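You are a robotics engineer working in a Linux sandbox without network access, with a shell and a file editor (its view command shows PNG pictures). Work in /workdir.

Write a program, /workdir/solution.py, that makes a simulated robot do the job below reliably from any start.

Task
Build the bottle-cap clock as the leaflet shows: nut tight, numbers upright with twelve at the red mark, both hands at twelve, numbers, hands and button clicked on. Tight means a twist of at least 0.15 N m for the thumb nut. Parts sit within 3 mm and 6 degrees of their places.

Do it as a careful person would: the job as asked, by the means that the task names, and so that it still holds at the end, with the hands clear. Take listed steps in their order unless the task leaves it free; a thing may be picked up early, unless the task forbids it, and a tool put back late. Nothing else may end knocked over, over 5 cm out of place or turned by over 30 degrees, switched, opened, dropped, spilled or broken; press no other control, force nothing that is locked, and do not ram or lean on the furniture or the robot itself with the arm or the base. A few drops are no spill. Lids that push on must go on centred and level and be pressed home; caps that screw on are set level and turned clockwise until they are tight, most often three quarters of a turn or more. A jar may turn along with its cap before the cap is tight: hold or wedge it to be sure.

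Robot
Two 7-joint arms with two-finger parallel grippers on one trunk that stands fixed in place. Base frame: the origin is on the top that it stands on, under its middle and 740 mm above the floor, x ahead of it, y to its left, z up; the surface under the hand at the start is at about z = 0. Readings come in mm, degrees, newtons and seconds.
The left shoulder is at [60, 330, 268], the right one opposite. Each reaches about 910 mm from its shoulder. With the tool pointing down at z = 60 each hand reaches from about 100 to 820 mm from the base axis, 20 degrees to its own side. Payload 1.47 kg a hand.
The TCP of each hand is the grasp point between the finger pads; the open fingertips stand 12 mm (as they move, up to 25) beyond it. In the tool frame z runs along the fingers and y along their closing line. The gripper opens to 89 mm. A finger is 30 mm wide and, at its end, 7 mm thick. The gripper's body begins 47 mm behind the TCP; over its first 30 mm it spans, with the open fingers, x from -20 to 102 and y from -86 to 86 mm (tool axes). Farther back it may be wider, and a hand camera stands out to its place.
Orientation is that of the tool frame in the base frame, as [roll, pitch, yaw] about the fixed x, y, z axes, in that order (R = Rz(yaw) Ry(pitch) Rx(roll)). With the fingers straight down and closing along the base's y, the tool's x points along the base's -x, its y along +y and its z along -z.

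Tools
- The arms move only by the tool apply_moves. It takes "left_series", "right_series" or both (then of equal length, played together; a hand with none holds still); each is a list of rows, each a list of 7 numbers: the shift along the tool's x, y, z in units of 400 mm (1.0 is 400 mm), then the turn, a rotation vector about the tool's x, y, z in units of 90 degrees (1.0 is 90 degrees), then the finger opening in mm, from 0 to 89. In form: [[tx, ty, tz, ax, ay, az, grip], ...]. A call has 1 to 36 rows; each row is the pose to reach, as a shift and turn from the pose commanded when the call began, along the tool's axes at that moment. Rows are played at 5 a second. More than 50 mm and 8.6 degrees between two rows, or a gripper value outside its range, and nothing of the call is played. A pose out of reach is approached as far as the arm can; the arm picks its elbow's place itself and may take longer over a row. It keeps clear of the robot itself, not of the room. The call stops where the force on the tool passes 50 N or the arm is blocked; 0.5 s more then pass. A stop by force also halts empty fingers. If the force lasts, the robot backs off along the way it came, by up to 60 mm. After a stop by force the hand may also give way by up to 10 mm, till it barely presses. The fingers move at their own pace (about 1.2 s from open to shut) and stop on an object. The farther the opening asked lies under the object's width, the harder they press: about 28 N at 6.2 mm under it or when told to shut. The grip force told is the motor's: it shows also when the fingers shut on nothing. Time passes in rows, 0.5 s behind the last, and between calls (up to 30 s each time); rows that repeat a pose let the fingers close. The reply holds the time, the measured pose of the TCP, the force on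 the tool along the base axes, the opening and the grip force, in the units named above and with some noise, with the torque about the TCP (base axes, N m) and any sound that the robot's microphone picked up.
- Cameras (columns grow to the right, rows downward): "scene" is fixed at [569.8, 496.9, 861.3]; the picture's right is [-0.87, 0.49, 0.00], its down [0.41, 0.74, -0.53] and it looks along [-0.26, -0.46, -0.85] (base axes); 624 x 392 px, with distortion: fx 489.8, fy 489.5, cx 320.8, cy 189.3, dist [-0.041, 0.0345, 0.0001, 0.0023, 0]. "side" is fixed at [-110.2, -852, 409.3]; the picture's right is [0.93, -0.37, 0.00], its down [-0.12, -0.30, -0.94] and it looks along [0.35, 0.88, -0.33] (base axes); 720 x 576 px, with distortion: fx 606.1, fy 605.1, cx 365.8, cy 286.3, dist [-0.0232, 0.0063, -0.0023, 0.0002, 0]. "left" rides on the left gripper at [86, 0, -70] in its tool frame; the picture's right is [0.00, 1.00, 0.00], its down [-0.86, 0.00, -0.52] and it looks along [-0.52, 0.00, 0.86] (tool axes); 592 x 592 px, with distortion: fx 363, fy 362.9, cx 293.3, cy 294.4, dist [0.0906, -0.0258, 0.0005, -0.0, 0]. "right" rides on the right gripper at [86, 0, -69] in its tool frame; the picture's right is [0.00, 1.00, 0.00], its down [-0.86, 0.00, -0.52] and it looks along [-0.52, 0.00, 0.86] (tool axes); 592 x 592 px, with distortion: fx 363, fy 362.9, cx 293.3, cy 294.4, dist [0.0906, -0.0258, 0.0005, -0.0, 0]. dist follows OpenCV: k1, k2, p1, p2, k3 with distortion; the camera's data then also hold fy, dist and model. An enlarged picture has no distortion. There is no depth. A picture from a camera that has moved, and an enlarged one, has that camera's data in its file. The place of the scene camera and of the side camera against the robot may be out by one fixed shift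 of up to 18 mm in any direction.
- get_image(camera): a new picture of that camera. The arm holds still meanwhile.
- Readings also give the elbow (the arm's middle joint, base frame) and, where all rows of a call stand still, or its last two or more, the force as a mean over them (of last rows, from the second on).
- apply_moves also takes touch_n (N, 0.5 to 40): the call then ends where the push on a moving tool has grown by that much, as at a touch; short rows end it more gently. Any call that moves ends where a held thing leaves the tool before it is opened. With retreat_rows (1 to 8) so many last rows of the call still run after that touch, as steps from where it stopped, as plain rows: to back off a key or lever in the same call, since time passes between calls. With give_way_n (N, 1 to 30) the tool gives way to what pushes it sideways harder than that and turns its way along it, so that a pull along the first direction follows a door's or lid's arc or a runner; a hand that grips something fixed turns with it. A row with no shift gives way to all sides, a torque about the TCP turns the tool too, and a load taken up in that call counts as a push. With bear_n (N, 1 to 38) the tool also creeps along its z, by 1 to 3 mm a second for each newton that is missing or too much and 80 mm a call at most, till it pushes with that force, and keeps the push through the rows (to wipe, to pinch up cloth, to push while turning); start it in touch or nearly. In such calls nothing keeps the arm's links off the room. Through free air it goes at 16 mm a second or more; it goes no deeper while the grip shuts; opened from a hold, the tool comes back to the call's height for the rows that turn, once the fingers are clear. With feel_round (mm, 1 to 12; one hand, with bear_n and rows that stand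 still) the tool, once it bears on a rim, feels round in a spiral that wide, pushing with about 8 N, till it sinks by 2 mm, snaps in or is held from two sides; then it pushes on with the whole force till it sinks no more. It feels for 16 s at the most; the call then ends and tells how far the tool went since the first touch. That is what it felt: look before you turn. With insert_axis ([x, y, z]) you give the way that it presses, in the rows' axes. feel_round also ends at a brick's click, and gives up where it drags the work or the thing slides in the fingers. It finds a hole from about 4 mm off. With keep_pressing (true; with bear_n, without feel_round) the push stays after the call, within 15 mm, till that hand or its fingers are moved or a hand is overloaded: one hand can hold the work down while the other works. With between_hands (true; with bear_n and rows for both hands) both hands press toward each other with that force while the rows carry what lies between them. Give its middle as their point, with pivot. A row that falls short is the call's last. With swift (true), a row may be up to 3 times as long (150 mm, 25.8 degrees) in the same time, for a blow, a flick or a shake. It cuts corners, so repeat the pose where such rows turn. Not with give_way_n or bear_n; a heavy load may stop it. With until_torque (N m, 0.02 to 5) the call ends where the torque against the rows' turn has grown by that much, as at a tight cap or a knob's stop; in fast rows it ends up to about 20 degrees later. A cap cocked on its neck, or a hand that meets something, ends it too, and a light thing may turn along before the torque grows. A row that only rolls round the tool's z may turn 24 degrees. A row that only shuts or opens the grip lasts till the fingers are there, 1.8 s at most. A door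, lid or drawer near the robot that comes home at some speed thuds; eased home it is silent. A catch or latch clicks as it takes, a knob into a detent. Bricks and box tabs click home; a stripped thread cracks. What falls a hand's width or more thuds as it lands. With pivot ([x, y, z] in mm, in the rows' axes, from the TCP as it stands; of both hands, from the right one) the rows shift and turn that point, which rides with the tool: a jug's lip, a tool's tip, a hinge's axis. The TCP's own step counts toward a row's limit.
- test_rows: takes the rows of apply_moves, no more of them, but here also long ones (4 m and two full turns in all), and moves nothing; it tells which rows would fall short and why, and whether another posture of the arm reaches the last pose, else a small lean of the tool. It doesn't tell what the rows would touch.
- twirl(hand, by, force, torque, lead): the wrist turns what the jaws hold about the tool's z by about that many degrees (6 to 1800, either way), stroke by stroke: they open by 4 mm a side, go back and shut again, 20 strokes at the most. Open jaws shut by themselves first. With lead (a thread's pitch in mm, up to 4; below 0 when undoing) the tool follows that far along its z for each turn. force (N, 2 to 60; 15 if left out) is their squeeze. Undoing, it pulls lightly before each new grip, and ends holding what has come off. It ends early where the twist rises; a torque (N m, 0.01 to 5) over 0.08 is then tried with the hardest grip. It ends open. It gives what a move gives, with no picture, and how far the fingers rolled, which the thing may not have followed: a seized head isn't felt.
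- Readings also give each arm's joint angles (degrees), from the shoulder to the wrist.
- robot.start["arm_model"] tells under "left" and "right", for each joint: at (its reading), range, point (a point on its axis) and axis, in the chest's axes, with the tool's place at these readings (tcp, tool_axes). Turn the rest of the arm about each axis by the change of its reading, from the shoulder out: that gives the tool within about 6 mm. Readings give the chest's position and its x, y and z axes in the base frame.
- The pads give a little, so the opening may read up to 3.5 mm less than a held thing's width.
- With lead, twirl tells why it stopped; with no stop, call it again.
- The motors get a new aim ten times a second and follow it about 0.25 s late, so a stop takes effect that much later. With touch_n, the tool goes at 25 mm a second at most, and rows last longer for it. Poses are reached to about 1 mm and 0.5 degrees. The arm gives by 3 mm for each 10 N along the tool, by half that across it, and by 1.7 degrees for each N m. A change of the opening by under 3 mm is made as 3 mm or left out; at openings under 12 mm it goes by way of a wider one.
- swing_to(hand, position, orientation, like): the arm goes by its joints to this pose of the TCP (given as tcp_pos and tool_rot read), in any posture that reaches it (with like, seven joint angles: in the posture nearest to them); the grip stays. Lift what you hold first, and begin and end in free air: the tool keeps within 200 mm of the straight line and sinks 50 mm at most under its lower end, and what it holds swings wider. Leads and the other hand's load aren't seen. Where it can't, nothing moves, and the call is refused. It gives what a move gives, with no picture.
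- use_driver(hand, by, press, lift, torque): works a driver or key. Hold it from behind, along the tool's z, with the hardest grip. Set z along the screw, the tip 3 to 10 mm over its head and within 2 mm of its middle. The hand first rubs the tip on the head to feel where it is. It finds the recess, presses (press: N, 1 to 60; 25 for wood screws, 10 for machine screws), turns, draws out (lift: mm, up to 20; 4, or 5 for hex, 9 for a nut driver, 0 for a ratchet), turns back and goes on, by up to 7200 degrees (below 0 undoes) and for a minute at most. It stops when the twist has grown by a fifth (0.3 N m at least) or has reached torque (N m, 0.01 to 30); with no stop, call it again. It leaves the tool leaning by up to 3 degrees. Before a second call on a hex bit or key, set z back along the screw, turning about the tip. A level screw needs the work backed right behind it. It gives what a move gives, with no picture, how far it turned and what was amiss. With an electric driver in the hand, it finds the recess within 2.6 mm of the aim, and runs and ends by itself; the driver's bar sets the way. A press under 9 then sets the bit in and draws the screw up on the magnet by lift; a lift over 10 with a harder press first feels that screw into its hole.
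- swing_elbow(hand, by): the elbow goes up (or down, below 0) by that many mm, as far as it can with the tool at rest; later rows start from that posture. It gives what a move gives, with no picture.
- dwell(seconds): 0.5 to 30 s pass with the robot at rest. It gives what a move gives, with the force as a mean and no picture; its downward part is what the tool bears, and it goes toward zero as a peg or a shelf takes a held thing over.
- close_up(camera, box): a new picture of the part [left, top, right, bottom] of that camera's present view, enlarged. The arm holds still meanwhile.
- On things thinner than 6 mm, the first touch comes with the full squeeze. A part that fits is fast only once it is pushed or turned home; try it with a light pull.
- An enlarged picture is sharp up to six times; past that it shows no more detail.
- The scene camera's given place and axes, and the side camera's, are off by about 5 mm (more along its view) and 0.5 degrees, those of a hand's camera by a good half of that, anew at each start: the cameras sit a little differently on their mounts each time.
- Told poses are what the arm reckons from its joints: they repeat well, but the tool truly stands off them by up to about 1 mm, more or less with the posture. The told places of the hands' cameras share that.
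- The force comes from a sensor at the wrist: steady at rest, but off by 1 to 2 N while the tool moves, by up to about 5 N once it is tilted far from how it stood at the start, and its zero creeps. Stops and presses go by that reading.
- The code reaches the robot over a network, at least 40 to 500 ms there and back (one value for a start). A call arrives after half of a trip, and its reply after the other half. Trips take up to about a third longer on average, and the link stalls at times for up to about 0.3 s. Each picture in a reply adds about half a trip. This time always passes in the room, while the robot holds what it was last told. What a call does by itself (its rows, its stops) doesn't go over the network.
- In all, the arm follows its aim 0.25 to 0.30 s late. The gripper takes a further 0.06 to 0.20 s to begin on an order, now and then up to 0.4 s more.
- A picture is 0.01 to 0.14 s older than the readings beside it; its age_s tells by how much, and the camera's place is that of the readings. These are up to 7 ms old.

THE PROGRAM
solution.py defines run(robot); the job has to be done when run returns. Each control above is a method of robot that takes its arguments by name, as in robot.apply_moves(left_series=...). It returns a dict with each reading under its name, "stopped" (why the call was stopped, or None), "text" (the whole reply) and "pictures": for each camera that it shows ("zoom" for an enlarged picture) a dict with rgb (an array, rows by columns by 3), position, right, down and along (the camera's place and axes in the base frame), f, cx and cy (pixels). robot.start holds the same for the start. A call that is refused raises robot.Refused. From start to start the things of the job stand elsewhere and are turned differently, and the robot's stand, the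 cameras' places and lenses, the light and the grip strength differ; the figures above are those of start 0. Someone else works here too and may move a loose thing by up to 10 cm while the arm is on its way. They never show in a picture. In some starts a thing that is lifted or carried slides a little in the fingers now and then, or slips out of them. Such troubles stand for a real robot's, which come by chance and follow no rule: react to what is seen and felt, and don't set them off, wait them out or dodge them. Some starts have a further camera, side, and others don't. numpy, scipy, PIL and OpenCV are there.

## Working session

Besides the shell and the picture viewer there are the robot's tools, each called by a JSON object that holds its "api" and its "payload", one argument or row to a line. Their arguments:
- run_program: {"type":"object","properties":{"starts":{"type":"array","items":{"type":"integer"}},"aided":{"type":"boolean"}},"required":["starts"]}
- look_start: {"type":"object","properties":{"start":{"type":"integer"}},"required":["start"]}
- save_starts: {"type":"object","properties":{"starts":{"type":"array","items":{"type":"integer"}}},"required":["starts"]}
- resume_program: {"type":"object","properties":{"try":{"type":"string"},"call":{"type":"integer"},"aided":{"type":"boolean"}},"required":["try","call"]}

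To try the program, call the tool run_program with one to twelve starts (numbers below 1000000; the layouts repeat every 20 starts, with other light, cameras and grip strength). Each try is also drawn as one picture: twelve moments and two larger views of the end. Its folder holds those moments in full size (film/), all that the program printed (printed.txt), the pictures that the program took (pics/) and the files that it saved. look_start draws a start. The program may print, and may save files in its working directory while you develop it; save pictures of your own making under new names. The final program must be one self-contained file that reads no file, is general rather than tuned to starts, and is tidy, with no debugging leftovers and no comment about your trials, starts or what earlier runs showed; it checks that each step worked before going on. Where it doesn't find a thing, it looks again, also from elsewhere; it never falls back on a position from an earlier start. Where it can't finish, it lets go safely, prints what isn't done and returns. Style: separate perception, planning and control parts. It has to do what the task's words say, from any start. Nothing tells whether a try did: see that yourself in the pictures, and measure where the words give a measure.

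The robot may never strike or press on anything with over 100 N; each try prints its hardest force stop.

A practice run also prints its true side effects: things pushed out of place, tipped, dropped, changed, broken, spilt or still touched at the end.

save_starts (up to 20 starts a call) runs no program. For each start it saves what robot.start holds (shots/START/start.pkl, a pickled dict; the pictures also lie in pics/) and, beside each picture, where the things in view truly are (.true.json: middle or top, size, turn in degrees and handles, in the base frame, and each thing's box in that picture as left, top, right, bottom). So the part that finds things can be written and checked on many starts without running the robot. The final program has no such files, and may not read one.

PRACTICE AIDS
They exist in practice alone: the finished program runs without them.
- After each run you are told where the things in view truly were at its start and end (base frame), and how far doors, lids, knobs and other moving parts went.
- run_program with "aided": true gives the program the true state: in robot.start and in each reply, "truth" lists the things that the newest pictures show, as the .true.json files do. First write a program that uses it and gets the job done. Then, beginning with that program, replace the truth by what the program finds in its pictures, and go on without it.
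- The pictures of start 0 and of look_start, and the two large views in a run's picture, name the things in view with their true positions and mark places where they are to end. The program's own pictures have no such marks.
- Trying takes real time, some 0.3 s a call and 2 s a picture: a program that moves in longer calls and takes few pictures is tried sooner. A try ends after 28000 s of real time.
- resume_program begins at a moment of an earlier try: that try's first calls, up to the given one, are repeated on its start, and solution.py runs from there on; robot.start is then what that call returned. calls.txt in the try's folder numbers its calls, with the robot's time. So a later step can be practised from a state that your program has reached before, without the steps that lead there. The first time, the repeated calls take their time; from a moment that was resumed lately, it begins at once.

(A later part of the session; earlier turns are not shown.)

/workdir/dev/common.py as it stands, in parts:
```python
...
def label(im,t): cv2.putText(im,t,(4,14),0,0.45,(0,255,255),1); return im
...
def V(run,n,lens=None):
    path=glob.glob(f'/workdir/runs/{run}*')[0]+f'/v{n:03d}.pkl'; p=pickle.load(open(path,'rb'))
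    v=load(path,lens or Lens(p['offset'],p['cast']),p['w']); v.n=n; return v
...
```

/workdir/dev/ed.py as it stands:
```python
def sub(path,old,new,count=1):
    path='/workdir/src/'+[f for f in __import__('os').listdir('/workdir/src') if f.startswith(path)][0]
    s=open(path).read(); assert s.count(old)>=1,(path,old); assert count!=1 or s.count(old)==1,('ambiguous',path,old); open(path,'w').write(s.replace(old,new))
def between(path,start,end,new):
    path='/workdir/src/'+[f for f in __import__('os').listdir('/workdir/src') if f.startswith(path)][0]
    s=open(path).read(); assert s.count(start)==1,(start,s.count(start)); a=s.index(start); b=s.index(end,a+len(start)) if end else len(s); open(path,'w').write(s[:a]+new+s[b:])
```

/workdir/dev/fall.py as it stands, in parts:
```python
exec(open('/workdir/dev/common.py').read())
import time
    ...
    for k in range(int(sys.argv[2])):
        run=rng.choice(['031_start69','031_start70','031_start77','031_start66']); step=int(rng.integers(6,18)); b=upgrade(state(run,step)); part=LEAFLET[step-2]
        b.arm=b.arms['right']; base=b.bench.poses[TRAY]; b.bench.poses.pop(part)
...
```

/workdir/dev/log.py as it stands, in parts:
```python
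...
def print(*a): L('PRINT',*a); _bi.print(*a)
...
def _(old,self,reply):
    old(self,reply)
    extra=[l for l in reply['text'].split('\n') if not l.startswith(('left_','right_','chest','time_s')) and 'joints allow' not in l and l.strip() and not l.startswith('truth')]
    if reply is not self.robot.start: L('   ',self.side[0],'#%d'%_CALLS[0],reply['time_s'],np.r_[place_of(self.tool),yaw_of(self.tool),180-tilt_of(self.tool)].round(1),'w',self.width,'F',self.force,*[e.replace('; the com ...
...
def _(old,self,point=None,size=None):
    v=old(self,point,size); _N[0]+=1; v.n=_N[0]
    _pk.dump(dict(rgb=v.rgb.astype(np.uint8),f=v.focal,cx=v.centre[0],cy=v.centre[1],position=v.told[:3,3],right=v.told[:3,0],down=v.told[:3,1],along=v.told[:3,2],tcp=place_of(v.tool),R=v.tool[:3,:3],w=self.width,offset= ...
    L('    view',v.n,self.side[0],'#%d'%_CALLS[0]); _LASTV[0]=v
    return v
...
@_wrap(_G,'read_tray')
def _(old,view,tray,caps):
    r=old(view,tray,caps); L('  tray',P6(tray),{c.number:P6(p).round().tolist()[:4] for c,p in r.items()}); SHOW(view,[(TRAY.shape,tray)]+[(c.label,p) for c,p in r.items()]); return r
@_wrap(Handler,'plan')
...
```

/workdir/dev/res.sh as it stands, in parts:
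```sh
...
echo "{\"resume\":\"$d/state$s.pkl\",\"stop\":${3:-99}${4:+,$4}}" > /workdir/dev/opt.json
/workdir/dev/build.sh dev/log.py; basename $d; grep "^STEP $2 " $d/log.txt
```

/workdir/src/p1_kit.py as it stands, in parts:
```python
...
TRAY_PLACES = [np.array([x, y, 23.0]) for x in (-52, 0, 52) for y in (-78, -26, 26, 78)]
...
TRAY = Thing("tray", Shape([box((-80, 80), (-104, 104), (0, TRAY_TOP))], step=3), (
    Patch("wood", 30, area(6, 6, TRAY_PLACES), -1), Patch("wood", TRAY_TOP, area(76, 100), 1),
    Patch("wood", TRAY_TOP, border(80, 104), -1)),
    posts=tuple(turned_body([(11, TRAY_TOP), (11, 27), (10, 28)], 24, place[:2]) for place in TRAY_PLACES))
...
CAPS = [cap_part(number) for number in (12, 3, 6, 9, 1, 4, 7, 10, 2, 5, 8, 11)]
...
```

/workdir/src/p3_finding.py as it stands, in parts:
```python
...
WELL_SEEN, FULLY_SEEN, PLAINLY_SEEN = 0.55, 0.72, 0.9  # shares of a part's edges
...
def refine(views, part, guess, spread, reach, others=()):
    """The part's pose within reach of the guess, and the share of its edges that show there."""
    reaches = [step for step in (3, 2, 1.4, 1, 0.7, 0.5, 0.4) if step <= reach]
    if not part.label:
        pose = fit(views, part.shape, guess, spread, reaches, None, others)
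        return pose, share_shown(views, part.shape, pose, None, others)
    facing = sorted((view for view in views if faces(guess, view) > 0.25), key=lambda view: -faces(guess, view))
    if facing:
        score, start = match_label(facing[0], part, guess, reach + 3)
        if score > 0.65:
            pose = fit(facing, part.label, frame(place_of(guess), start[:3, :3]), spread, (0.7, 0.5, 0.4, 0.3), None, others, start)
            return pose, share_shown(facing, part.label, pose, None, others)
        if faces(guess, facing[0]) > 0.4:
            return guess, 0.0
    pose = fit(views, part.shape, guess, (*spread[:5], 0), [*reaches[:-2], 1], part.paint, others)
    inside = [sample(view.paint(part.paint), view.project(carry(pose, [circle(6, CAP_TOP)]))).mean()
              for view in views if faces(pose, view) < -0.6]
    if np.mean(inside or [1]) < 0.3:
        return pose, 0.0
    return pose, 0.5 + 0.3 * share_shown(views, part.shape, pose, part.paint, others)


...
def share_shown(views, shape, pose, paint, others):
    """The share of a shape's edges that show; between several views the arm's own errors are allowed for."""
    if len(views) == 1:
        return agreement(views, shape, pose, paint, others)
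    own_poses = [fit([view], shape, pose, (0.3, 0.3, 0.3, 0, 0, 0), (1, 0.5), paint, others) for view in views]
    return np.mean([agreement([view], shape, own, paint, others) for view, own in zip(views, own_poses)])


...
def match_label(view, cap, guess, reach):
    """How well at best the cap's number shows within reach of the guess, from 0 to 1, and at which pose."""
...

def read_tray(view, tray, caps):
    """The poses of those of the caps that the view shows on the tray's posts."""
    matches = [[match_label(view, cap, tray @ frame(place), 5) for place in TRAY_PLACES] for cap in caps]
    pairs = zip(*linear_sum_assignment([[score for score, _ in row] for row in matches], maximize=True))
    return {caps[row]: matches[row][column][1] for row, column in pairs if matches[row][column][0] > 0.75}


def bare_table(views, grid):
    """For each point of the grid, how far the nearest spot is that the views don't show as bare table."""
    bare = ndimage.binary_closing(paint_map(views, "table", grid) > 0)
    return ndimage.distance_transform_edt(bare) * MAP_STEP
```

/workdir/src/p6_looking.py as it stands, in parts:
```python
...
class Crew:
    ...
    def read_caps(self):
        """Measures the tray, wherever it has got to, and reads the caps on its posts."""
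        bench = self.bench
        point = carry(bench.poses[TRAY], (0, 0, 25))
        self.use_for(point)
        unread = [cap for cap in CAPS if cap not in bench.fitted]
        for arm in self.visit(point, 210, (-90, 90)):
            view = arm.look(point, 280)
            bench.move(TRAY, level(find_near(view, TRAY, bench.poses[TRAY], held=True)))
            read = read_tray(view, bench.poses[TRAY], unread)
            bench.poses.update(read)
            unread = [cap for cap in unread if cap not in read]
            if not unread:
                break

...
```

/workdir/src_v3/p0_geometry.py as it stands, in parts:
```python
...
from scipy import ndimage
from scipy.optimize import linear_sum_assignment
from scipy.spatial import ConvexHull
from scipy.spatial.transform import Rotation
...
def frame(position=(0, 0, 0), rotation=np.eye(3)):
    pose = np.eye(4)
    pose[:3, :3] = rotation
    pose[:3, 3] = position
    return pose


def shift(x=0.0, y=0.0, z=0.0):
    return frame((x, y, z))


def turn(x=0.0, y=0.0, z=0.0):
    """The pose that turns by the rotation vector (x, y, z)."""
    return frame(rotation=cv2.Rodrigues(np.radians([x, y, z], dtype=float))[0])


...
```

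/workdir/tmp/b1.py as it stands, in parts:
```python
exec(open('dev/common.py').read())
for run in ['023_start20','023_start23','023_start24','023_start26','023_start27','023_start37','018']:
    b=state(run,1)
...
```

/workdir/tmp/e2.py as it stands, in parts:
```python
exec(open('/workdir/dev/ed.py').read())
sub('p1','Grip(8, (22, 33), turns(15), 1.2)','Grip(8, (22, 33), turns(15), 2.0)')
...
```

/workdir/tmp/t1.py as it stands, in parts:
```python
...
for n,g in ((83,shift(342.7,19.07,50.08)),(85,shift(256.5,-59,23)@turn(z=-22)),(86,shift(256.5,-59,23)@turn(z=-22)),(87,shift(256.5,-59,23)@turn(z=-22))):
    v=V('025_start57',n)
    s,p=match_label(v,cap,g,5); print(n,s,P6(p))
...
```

View /workdir/tmp/s.png

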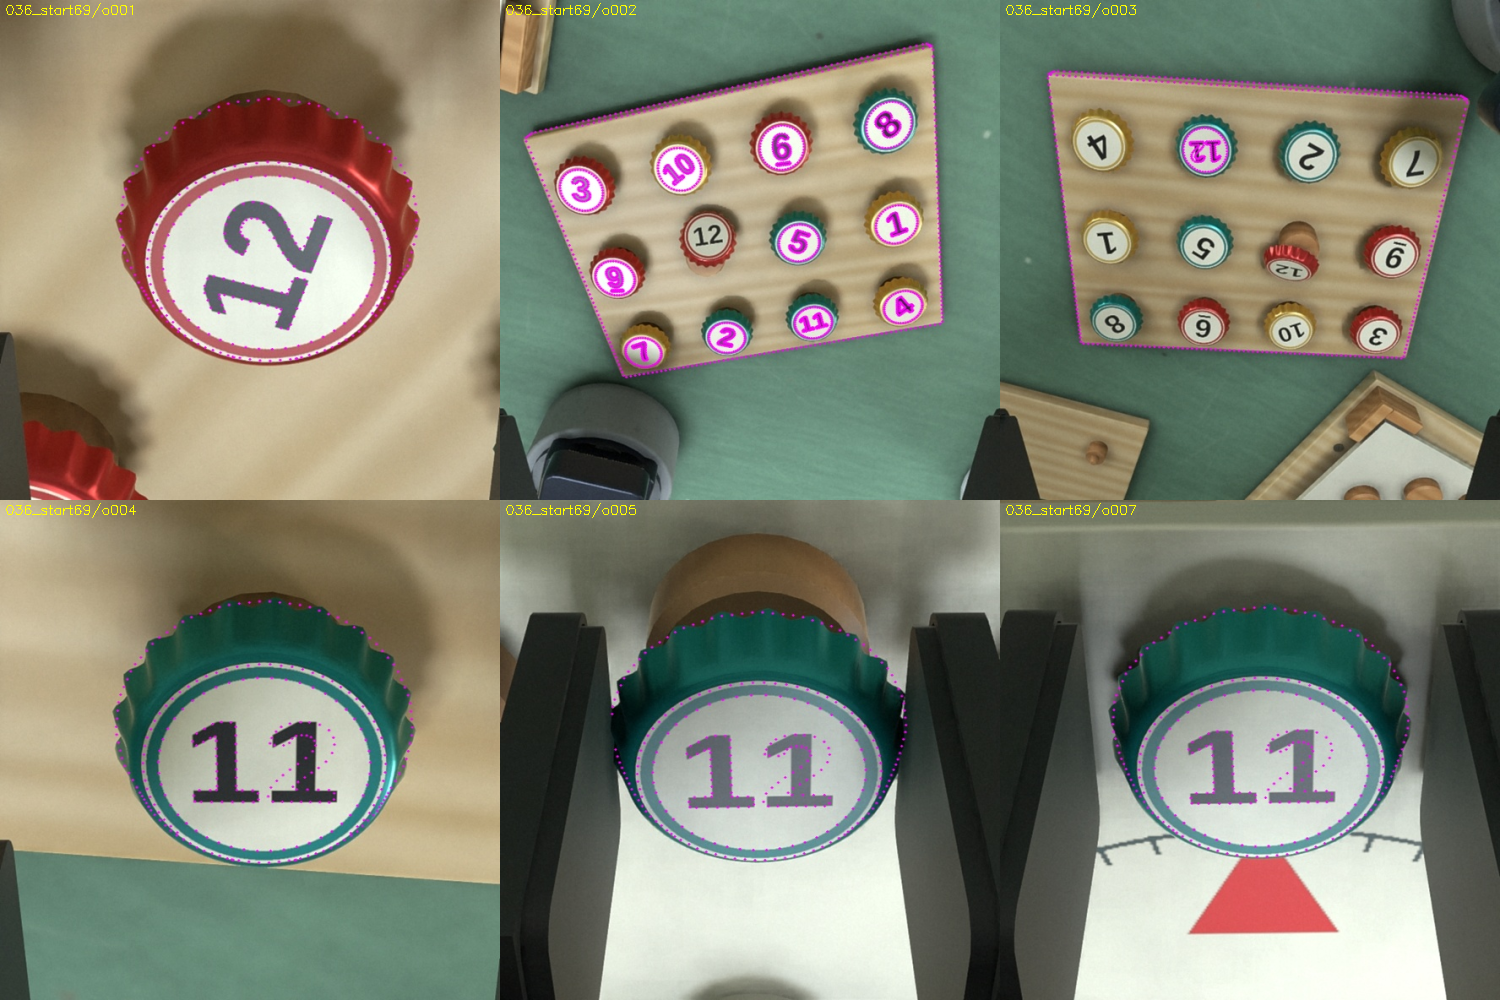

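```bash
cd /workdir && python3 - <<'E'
exec(open('/workdir/dev/ed.py').read())
between('p3','def read_tray(','def bare_table','''def read_label(view, guess, reach):
    """The cap whose number shows best within reach of the guess, as (score, cap, pose)."""
    matches = [(*match_label(view, cap, guess, reach), cap) for cap in CAPS]
    score, pose, cap = max(matches, key=lambda match: match[0])
    return score, cap, pose


def read_tray(view, tray):
    """The poses of the caps that the view shows on the tray's posts."""
    labels = sorted((read_label(view, tray @ frame(place), 5) for place in TRAY_PLACES), key=lambda label: label[0])
    return {cap: pose for score, cap, pose in labels if score > 0.8}


''')
sub('p0','from scipy.optimize import linear_sum_assignment\n','')
sub('p3','''            return pose, share_shown(facing, part.label, pose, None, others)
''','''            shown = share_shown(facing, part.label, pose, None, others)
            return pose, shown if shown > PLAINLY_SEEN or read_label(facing[0], pose, 2)[1] is part else 0.0
''')
sub('p6','''            read = read_tray(view, bench.poses[TRAY], unread)
            bench.poses.update(read)
''','''            read = read_tray(view, bench.poses[TRAY])
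            bench.poses.update({cap: read[cap] for cap in unread if cap in read})
''')
s=open('dev/log.py').read()
s=s.replace("def _(old,view,tray,caps):\n    r=old(view,tray,caps);","def _(old,view,tray):\n    r=old(view,tray);")
open('dev/log.py','w').write(s)
E
python3 - <<'E'
exec(open('/workdir/dev/common.py').read())
import time
for d in ['036_start69','031_start63','031_start70','025_start47','025_start52','023_start27','025_start57']:
    lines=open(f'runs/{d}/log.txt').read().split('\n'); 
    for i,l in enumerate(lines):
        if l.startswith('  tray') and lines[i-1].startswith('    view'):
            n=int(lines[i-1].split()[1]); p=eval(l[7:l.index(']')+1]); v=V(d,n); tray=shift(*p[:3])@turn(z=p[3]); t=time.time()
            out=[]
            for place in TRAY_PLACES:
                sc=sorted([(match_label(v,c,tray@frame(place),5)[0],c.number) for c in CAPS])[::-1]
                out.append('%d:%.2f/%.2f'%(sc[0][1],sc[0][0],sc[1][0]))
            print(d,n,*out,'%.0fs'%(time.time()-t))
            if d!='036_start69': break
E
awk '/^STEP/{s=$2} s==8' runs/036_start69/log.txt | grep -v '^    view' | cut -c1-200 | tail -22
```

```text
036_start69 2 4:0.96/0.69 11:0.96/0.79 2:0.97/0.81 7:0.96/0.78 1:0.97/0.78 5:0.97/0.85 1:0.56/0.55 9:0.97/0.84 8:0.98/0.86 6:0.98/0.83 10:0.98/0.76 3:0.98/0.88 8s
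036_start69 3 4:0.96/0.69 11:0.97/0.80 2:0.97/0.80 7:0.96/0.77 1:0.96/0.78 5:0.96/0.84 7:0.47/0.43 9:0.97/0.84 8:0.98/0.86 6:0.95/0.85 10:0.96/0.75 3:0.97/0.87 8s
036_start69 15 4:0.96/0.69 7:0.53/0.40 2:0.97/0.81 7:0.96/0.78 1:0.97/0.78 5:0.97/0.85 1:0.54/0.53 9:0.97/0.84 8:0.98/0.86 6:0.98/0.83 10:0.98/0.76 4:0.41/0.40 8s
036_start69 16 4:0.97/0.69 9:0.46/0.46 2:0.97/0.80 7:0.96/0.78 1:0.97/0.78 5:0.97/0.85 7:0.47/0.44 9:0.96/0.84 8:0.98/0.86 6:0.96/0.84 10:0.97/0.75 12:0.32/0.32 8s
036_start69 28 4:0.96/0.69 9:0.45/0.45 2:0.97/0.80 7:0.96/0.77 1:0.96/0.78 5:0.96/0.84 7:0.47/0.44 9:0.97/0.84 7:0.40/0.39 7:0.66/0.55 10:0.96/0.75 7:0.36/0.31 8s
036_start69 29 4:0.96/0.69 7:0.51/0.38 2:0.97/0.81 7:0.96/0.78 1:0.97/0.78 5:0.97/0.85 1:0.53/0.52 9:0.98/0.84 7:0.44/0.36 6:0.43/0.40 10:0.98/0.77 4:0.44/0.39 8s
036_start69 30 4:0.96/0.69 9:0.46/0.46 2:0.97/0.80 7:0.96/0.77 1:0.96/0.78 5:0.96/0.84 7:0.50/0.47 9:0.97/0.84 7:0.43/0.39 7:0.65/0.54 10:0.96/0.75 12:0.35/0.34 8s
036_start69 31 4:0.96/0.68 7:0.54/0.38 2:0.96/0.81 7:0.96/0.78 1:0.97/0.78 5:0.97/0.85 1:0.55/0.55 9:0.97/0.85 7:0.42/0.37 6:0.43/0.42 10:0.98/0.76 4:0.44/0.40 8s
036_start69 32 4:0.96/0.68 7:0.57/0.42 2:0.97/0.81 7:0.96/0.78 1:0.97/0.78 5:0.97/0.85 1:0.59/0.58 9:0.98/0.85 7:0.39/0.36 6:0.42/0.41 10:0.98/0.77 4:0.45/0.40 8s
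036_start69 33 4:0.96/0.69 6:0.46/0.45 2:0.97/0.80 7:0.96/0.78 1:0.97/0.78 5:0.96/0.84 7:0.51/0.50 9:0.96/0.85 7:0.44/0.41 7:0.64/0.52 10:0.96/0.75 7:0.36/0.32 8s
031_start63 34 4:0.97/0.69 11:0.97/0.81 2:0.98/0.80 7:0.97/0.77 1:0.97/0.78 5:0.97/0.84 12:0.95/0.79 9:0.97/0.83 8:0.98/0.87 6:0.97/0.83 10:0.97/0.76 3:0.97/0.87 8s
031_start70 54 4:0.96/0.70 11:0.97/0.80 2:0.97/0.80 7:0.96/0.78 1:0.96/0.78 5:0.96/0.84 12:0.95/0.78 9:0.96/0.84 8:0.97/0.87 6:0.95/0.85 10:0.97/0.75 3:0.97/0.87 8s
025_start47 40 4:0.94/0.68 11:0.95/0.79 2:0.98/0.81 7:0.97/0.78 1:0.96/0.78 5:0.97/0.85 12:0.95/0.78 9:0.97/0.84 8:0.98/0.86 6:0.96/0.83 10:0.97/0.77 3:0.97/0.87 8s
025_start52 33 4:0.96/0.69 11:0.97/0.81 2:0.97/0.80 7:0.97/0.77 1:0.96/0.78 5:0.96/0.85 12:0.96/0.79 9:0.97/0.83 8:0.97/0.86 6:0.96/0.84 10:0.97/0.77 3:0.97/0.87 8s
025_start57 33 4:0.94/0.68 11:0.95/0.78 2:0.97/0.81 7:0.96/0.79 1:0.96/0.78 5:0.97/0.85 12:0.96/0.80 9:0.97/0.85 8:0.98/0.86 6:0.96/0.83 10:0.97/0.76 3:0.98/0.88 8s
  held cap 6 v 57 [262.36, 202.34, 45.08, -57.9, 4.79] tool d [-0.0, -0.0, -0.0, 0.0, -0.01, 0.01] shown 0.86
PRINT Setback: the cap 6 catches above its seat.
 > let_go
    l #852 1507.7 [266.7, 200.7, 67.0, -163.5, 8.5] w 30.2 F [0.2, -1.0, 1.0]
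    l #853 1508.6 [266.7, 200.7, 67.0, -163.5, 8.5] w 30.2 F [0.2, -1.0, 0.9] left hand out of reach, approached as far as the arm can: row 1 (row 1: the arm would meet the robot's body; short by 11.0
PRINT Setback: the left arm fell short of its goal.
PRINT SKIPPED cap 6 a step failed 8 times
 > let_go
    l #854 1509.7 [266.7, 200.7, 67.0, -163.5, 8.5] w 30.2 F [0.2, -1.2, 1.0]
    l #855 1510.5 [266.7, 200.7, 67.0, -163.5, 8.5] w 30.2 F [0.3, -0.9, 0.9] left hand out of reach, approached as far as the arm can: row 1 (row 1: the arm would meet the robot's body; short by 11.0
PRINT Giving up: the left arm fell short of its goal.
 > let_go
    l #856 1511.6 [266.7, 200.7, 67.0, -163.5, 8.5] w 30.2 F [0.2, -1.0, 0.8]
    l #857 1512.4 [266.7, 200.7, 67.0, -163.5, 8.5] w 30.2 F [0.2, -1.0, 0.9] left hand out of reach, approached as far as the arm can: row 1 (row 1: the arm would meet the robot's body; short by 11.0
PRINT While clearing the hands: the left arm fell short of its goal.
    l #859 1521.0 [275.2, 195.3, 88.3, 56.3, 5.1] w 30.2 F [0.3, -0.9, 1.1]
    l #860 1528.8 [284.2, 189.8, 81.6, -87.8, 2.0] w 30.2 F [0.2, -0.9, 1.0]
    l #861 1534.3 [288.4, 186.1, 260.0, -163.8, 0.1] w 30.2 F [0.0, -1.3, 0.8]
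    l #862 1538.0 [207.1, 579.9, 329.9, 59.7, 0.1] w 30.2 F [0.3, -1.3, 1.0]
    l #863 1539.1 [207.4, 579.7, 329.9, 59.6, 0.1] w 30.2 F [0.2, -1.3, 1.1]
PRINT Not fitted: cap 12, cap 3, cap 6, cap 9, cap 1, cap 4, cap 7, cap 10, cap 2, cap 5, cap 8, cap 11, hour hand, minute hand, button.
real 873.89 calls 863 views 57
```

```bash
cd /workdir && ls && wc -l src/* && cat dev/opt.json && cat dev/build.sh dev/res.sh dev/show.sh dev/sum.sh
```

```text
__pycache__
dev
pics
runs
shots
solution.py
src
src_v1
src_v2
src_v3
start0
tmp
   232 src/p0_geometry.py
   276 src/p1_kit.py
   247 src/p2_vision.py
   353 src/p3_finding.py
   449 src/p4_planning.py
   200 src/p5_control.py
   323 src/p6_looking.py
   213 src/p7_handling.py
   244 src/p8_job.py
  2537 total
{"resume":"/workdir/runs/031_start69/state06.pkl","stop":12,"drops":{"cap.*":[1,0.1,0.9]}}
#!/bin/bash
# build.sh [dev files...]  -> solution.py
cd /workdir; cat src/p*.py "$@" > solution.py; python3 -m py_compile solution.py && wc -l solution.py
#!/bin/bash
# res.sh run step [stop [extra-json]] : prepare a resume; prints the try and call
d=$(ls -d /workdir/runs/$1*); s=$(printf %02d $2)
echo "{\"resume\":\"$d/state$s.pkl\",\"stop\":${3:-99}${4:+,$4}}" > /workdir/dev/opt.json
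/workdir/dev/build.sh dev/log.py; basename $d; grep "^STEP $2 " $d/log.txt
#!/bin/bash
# show.sh run [from-step [to-step]] : log without motion lines (unless they have extras)
f=$(ls -d /workdir/runs/$1*)/log.txt
awk -v a=${2:-0} -v b=${3:-99} '/^STEP/{s=$2} s>=a&&s<=b' $f | grep -v -E '^    view|cannot play|^  offset' | grep -vP '^    [lr] #.*\]$' | cut -c1-${W:-230}
#!/bin/bash
# sum.sh run : one line per notable event
for d in /workdir/runs/$1*; do echo "== $(basename $d) $(grep '^real' $d/log.txt | cut -c1-50) last: $(grep ^STEP $d/log.txt | tail -1 | cut -c1-28)"
awk '/^STEP/{s=$2" "$3" "$4} /PRINT|INJECT |SLID|Traceback|Error|REFUSED|heard: [^s]|> search/{print "  ["s"] "$0}' $d/log.txt | grep -v 'search movement$\|search board$\|clock is built' | sed 's/ after\]/]/; s/PRINT //' | cut -c1-${W:-170} | uniq | head -${N:-14}; done
```

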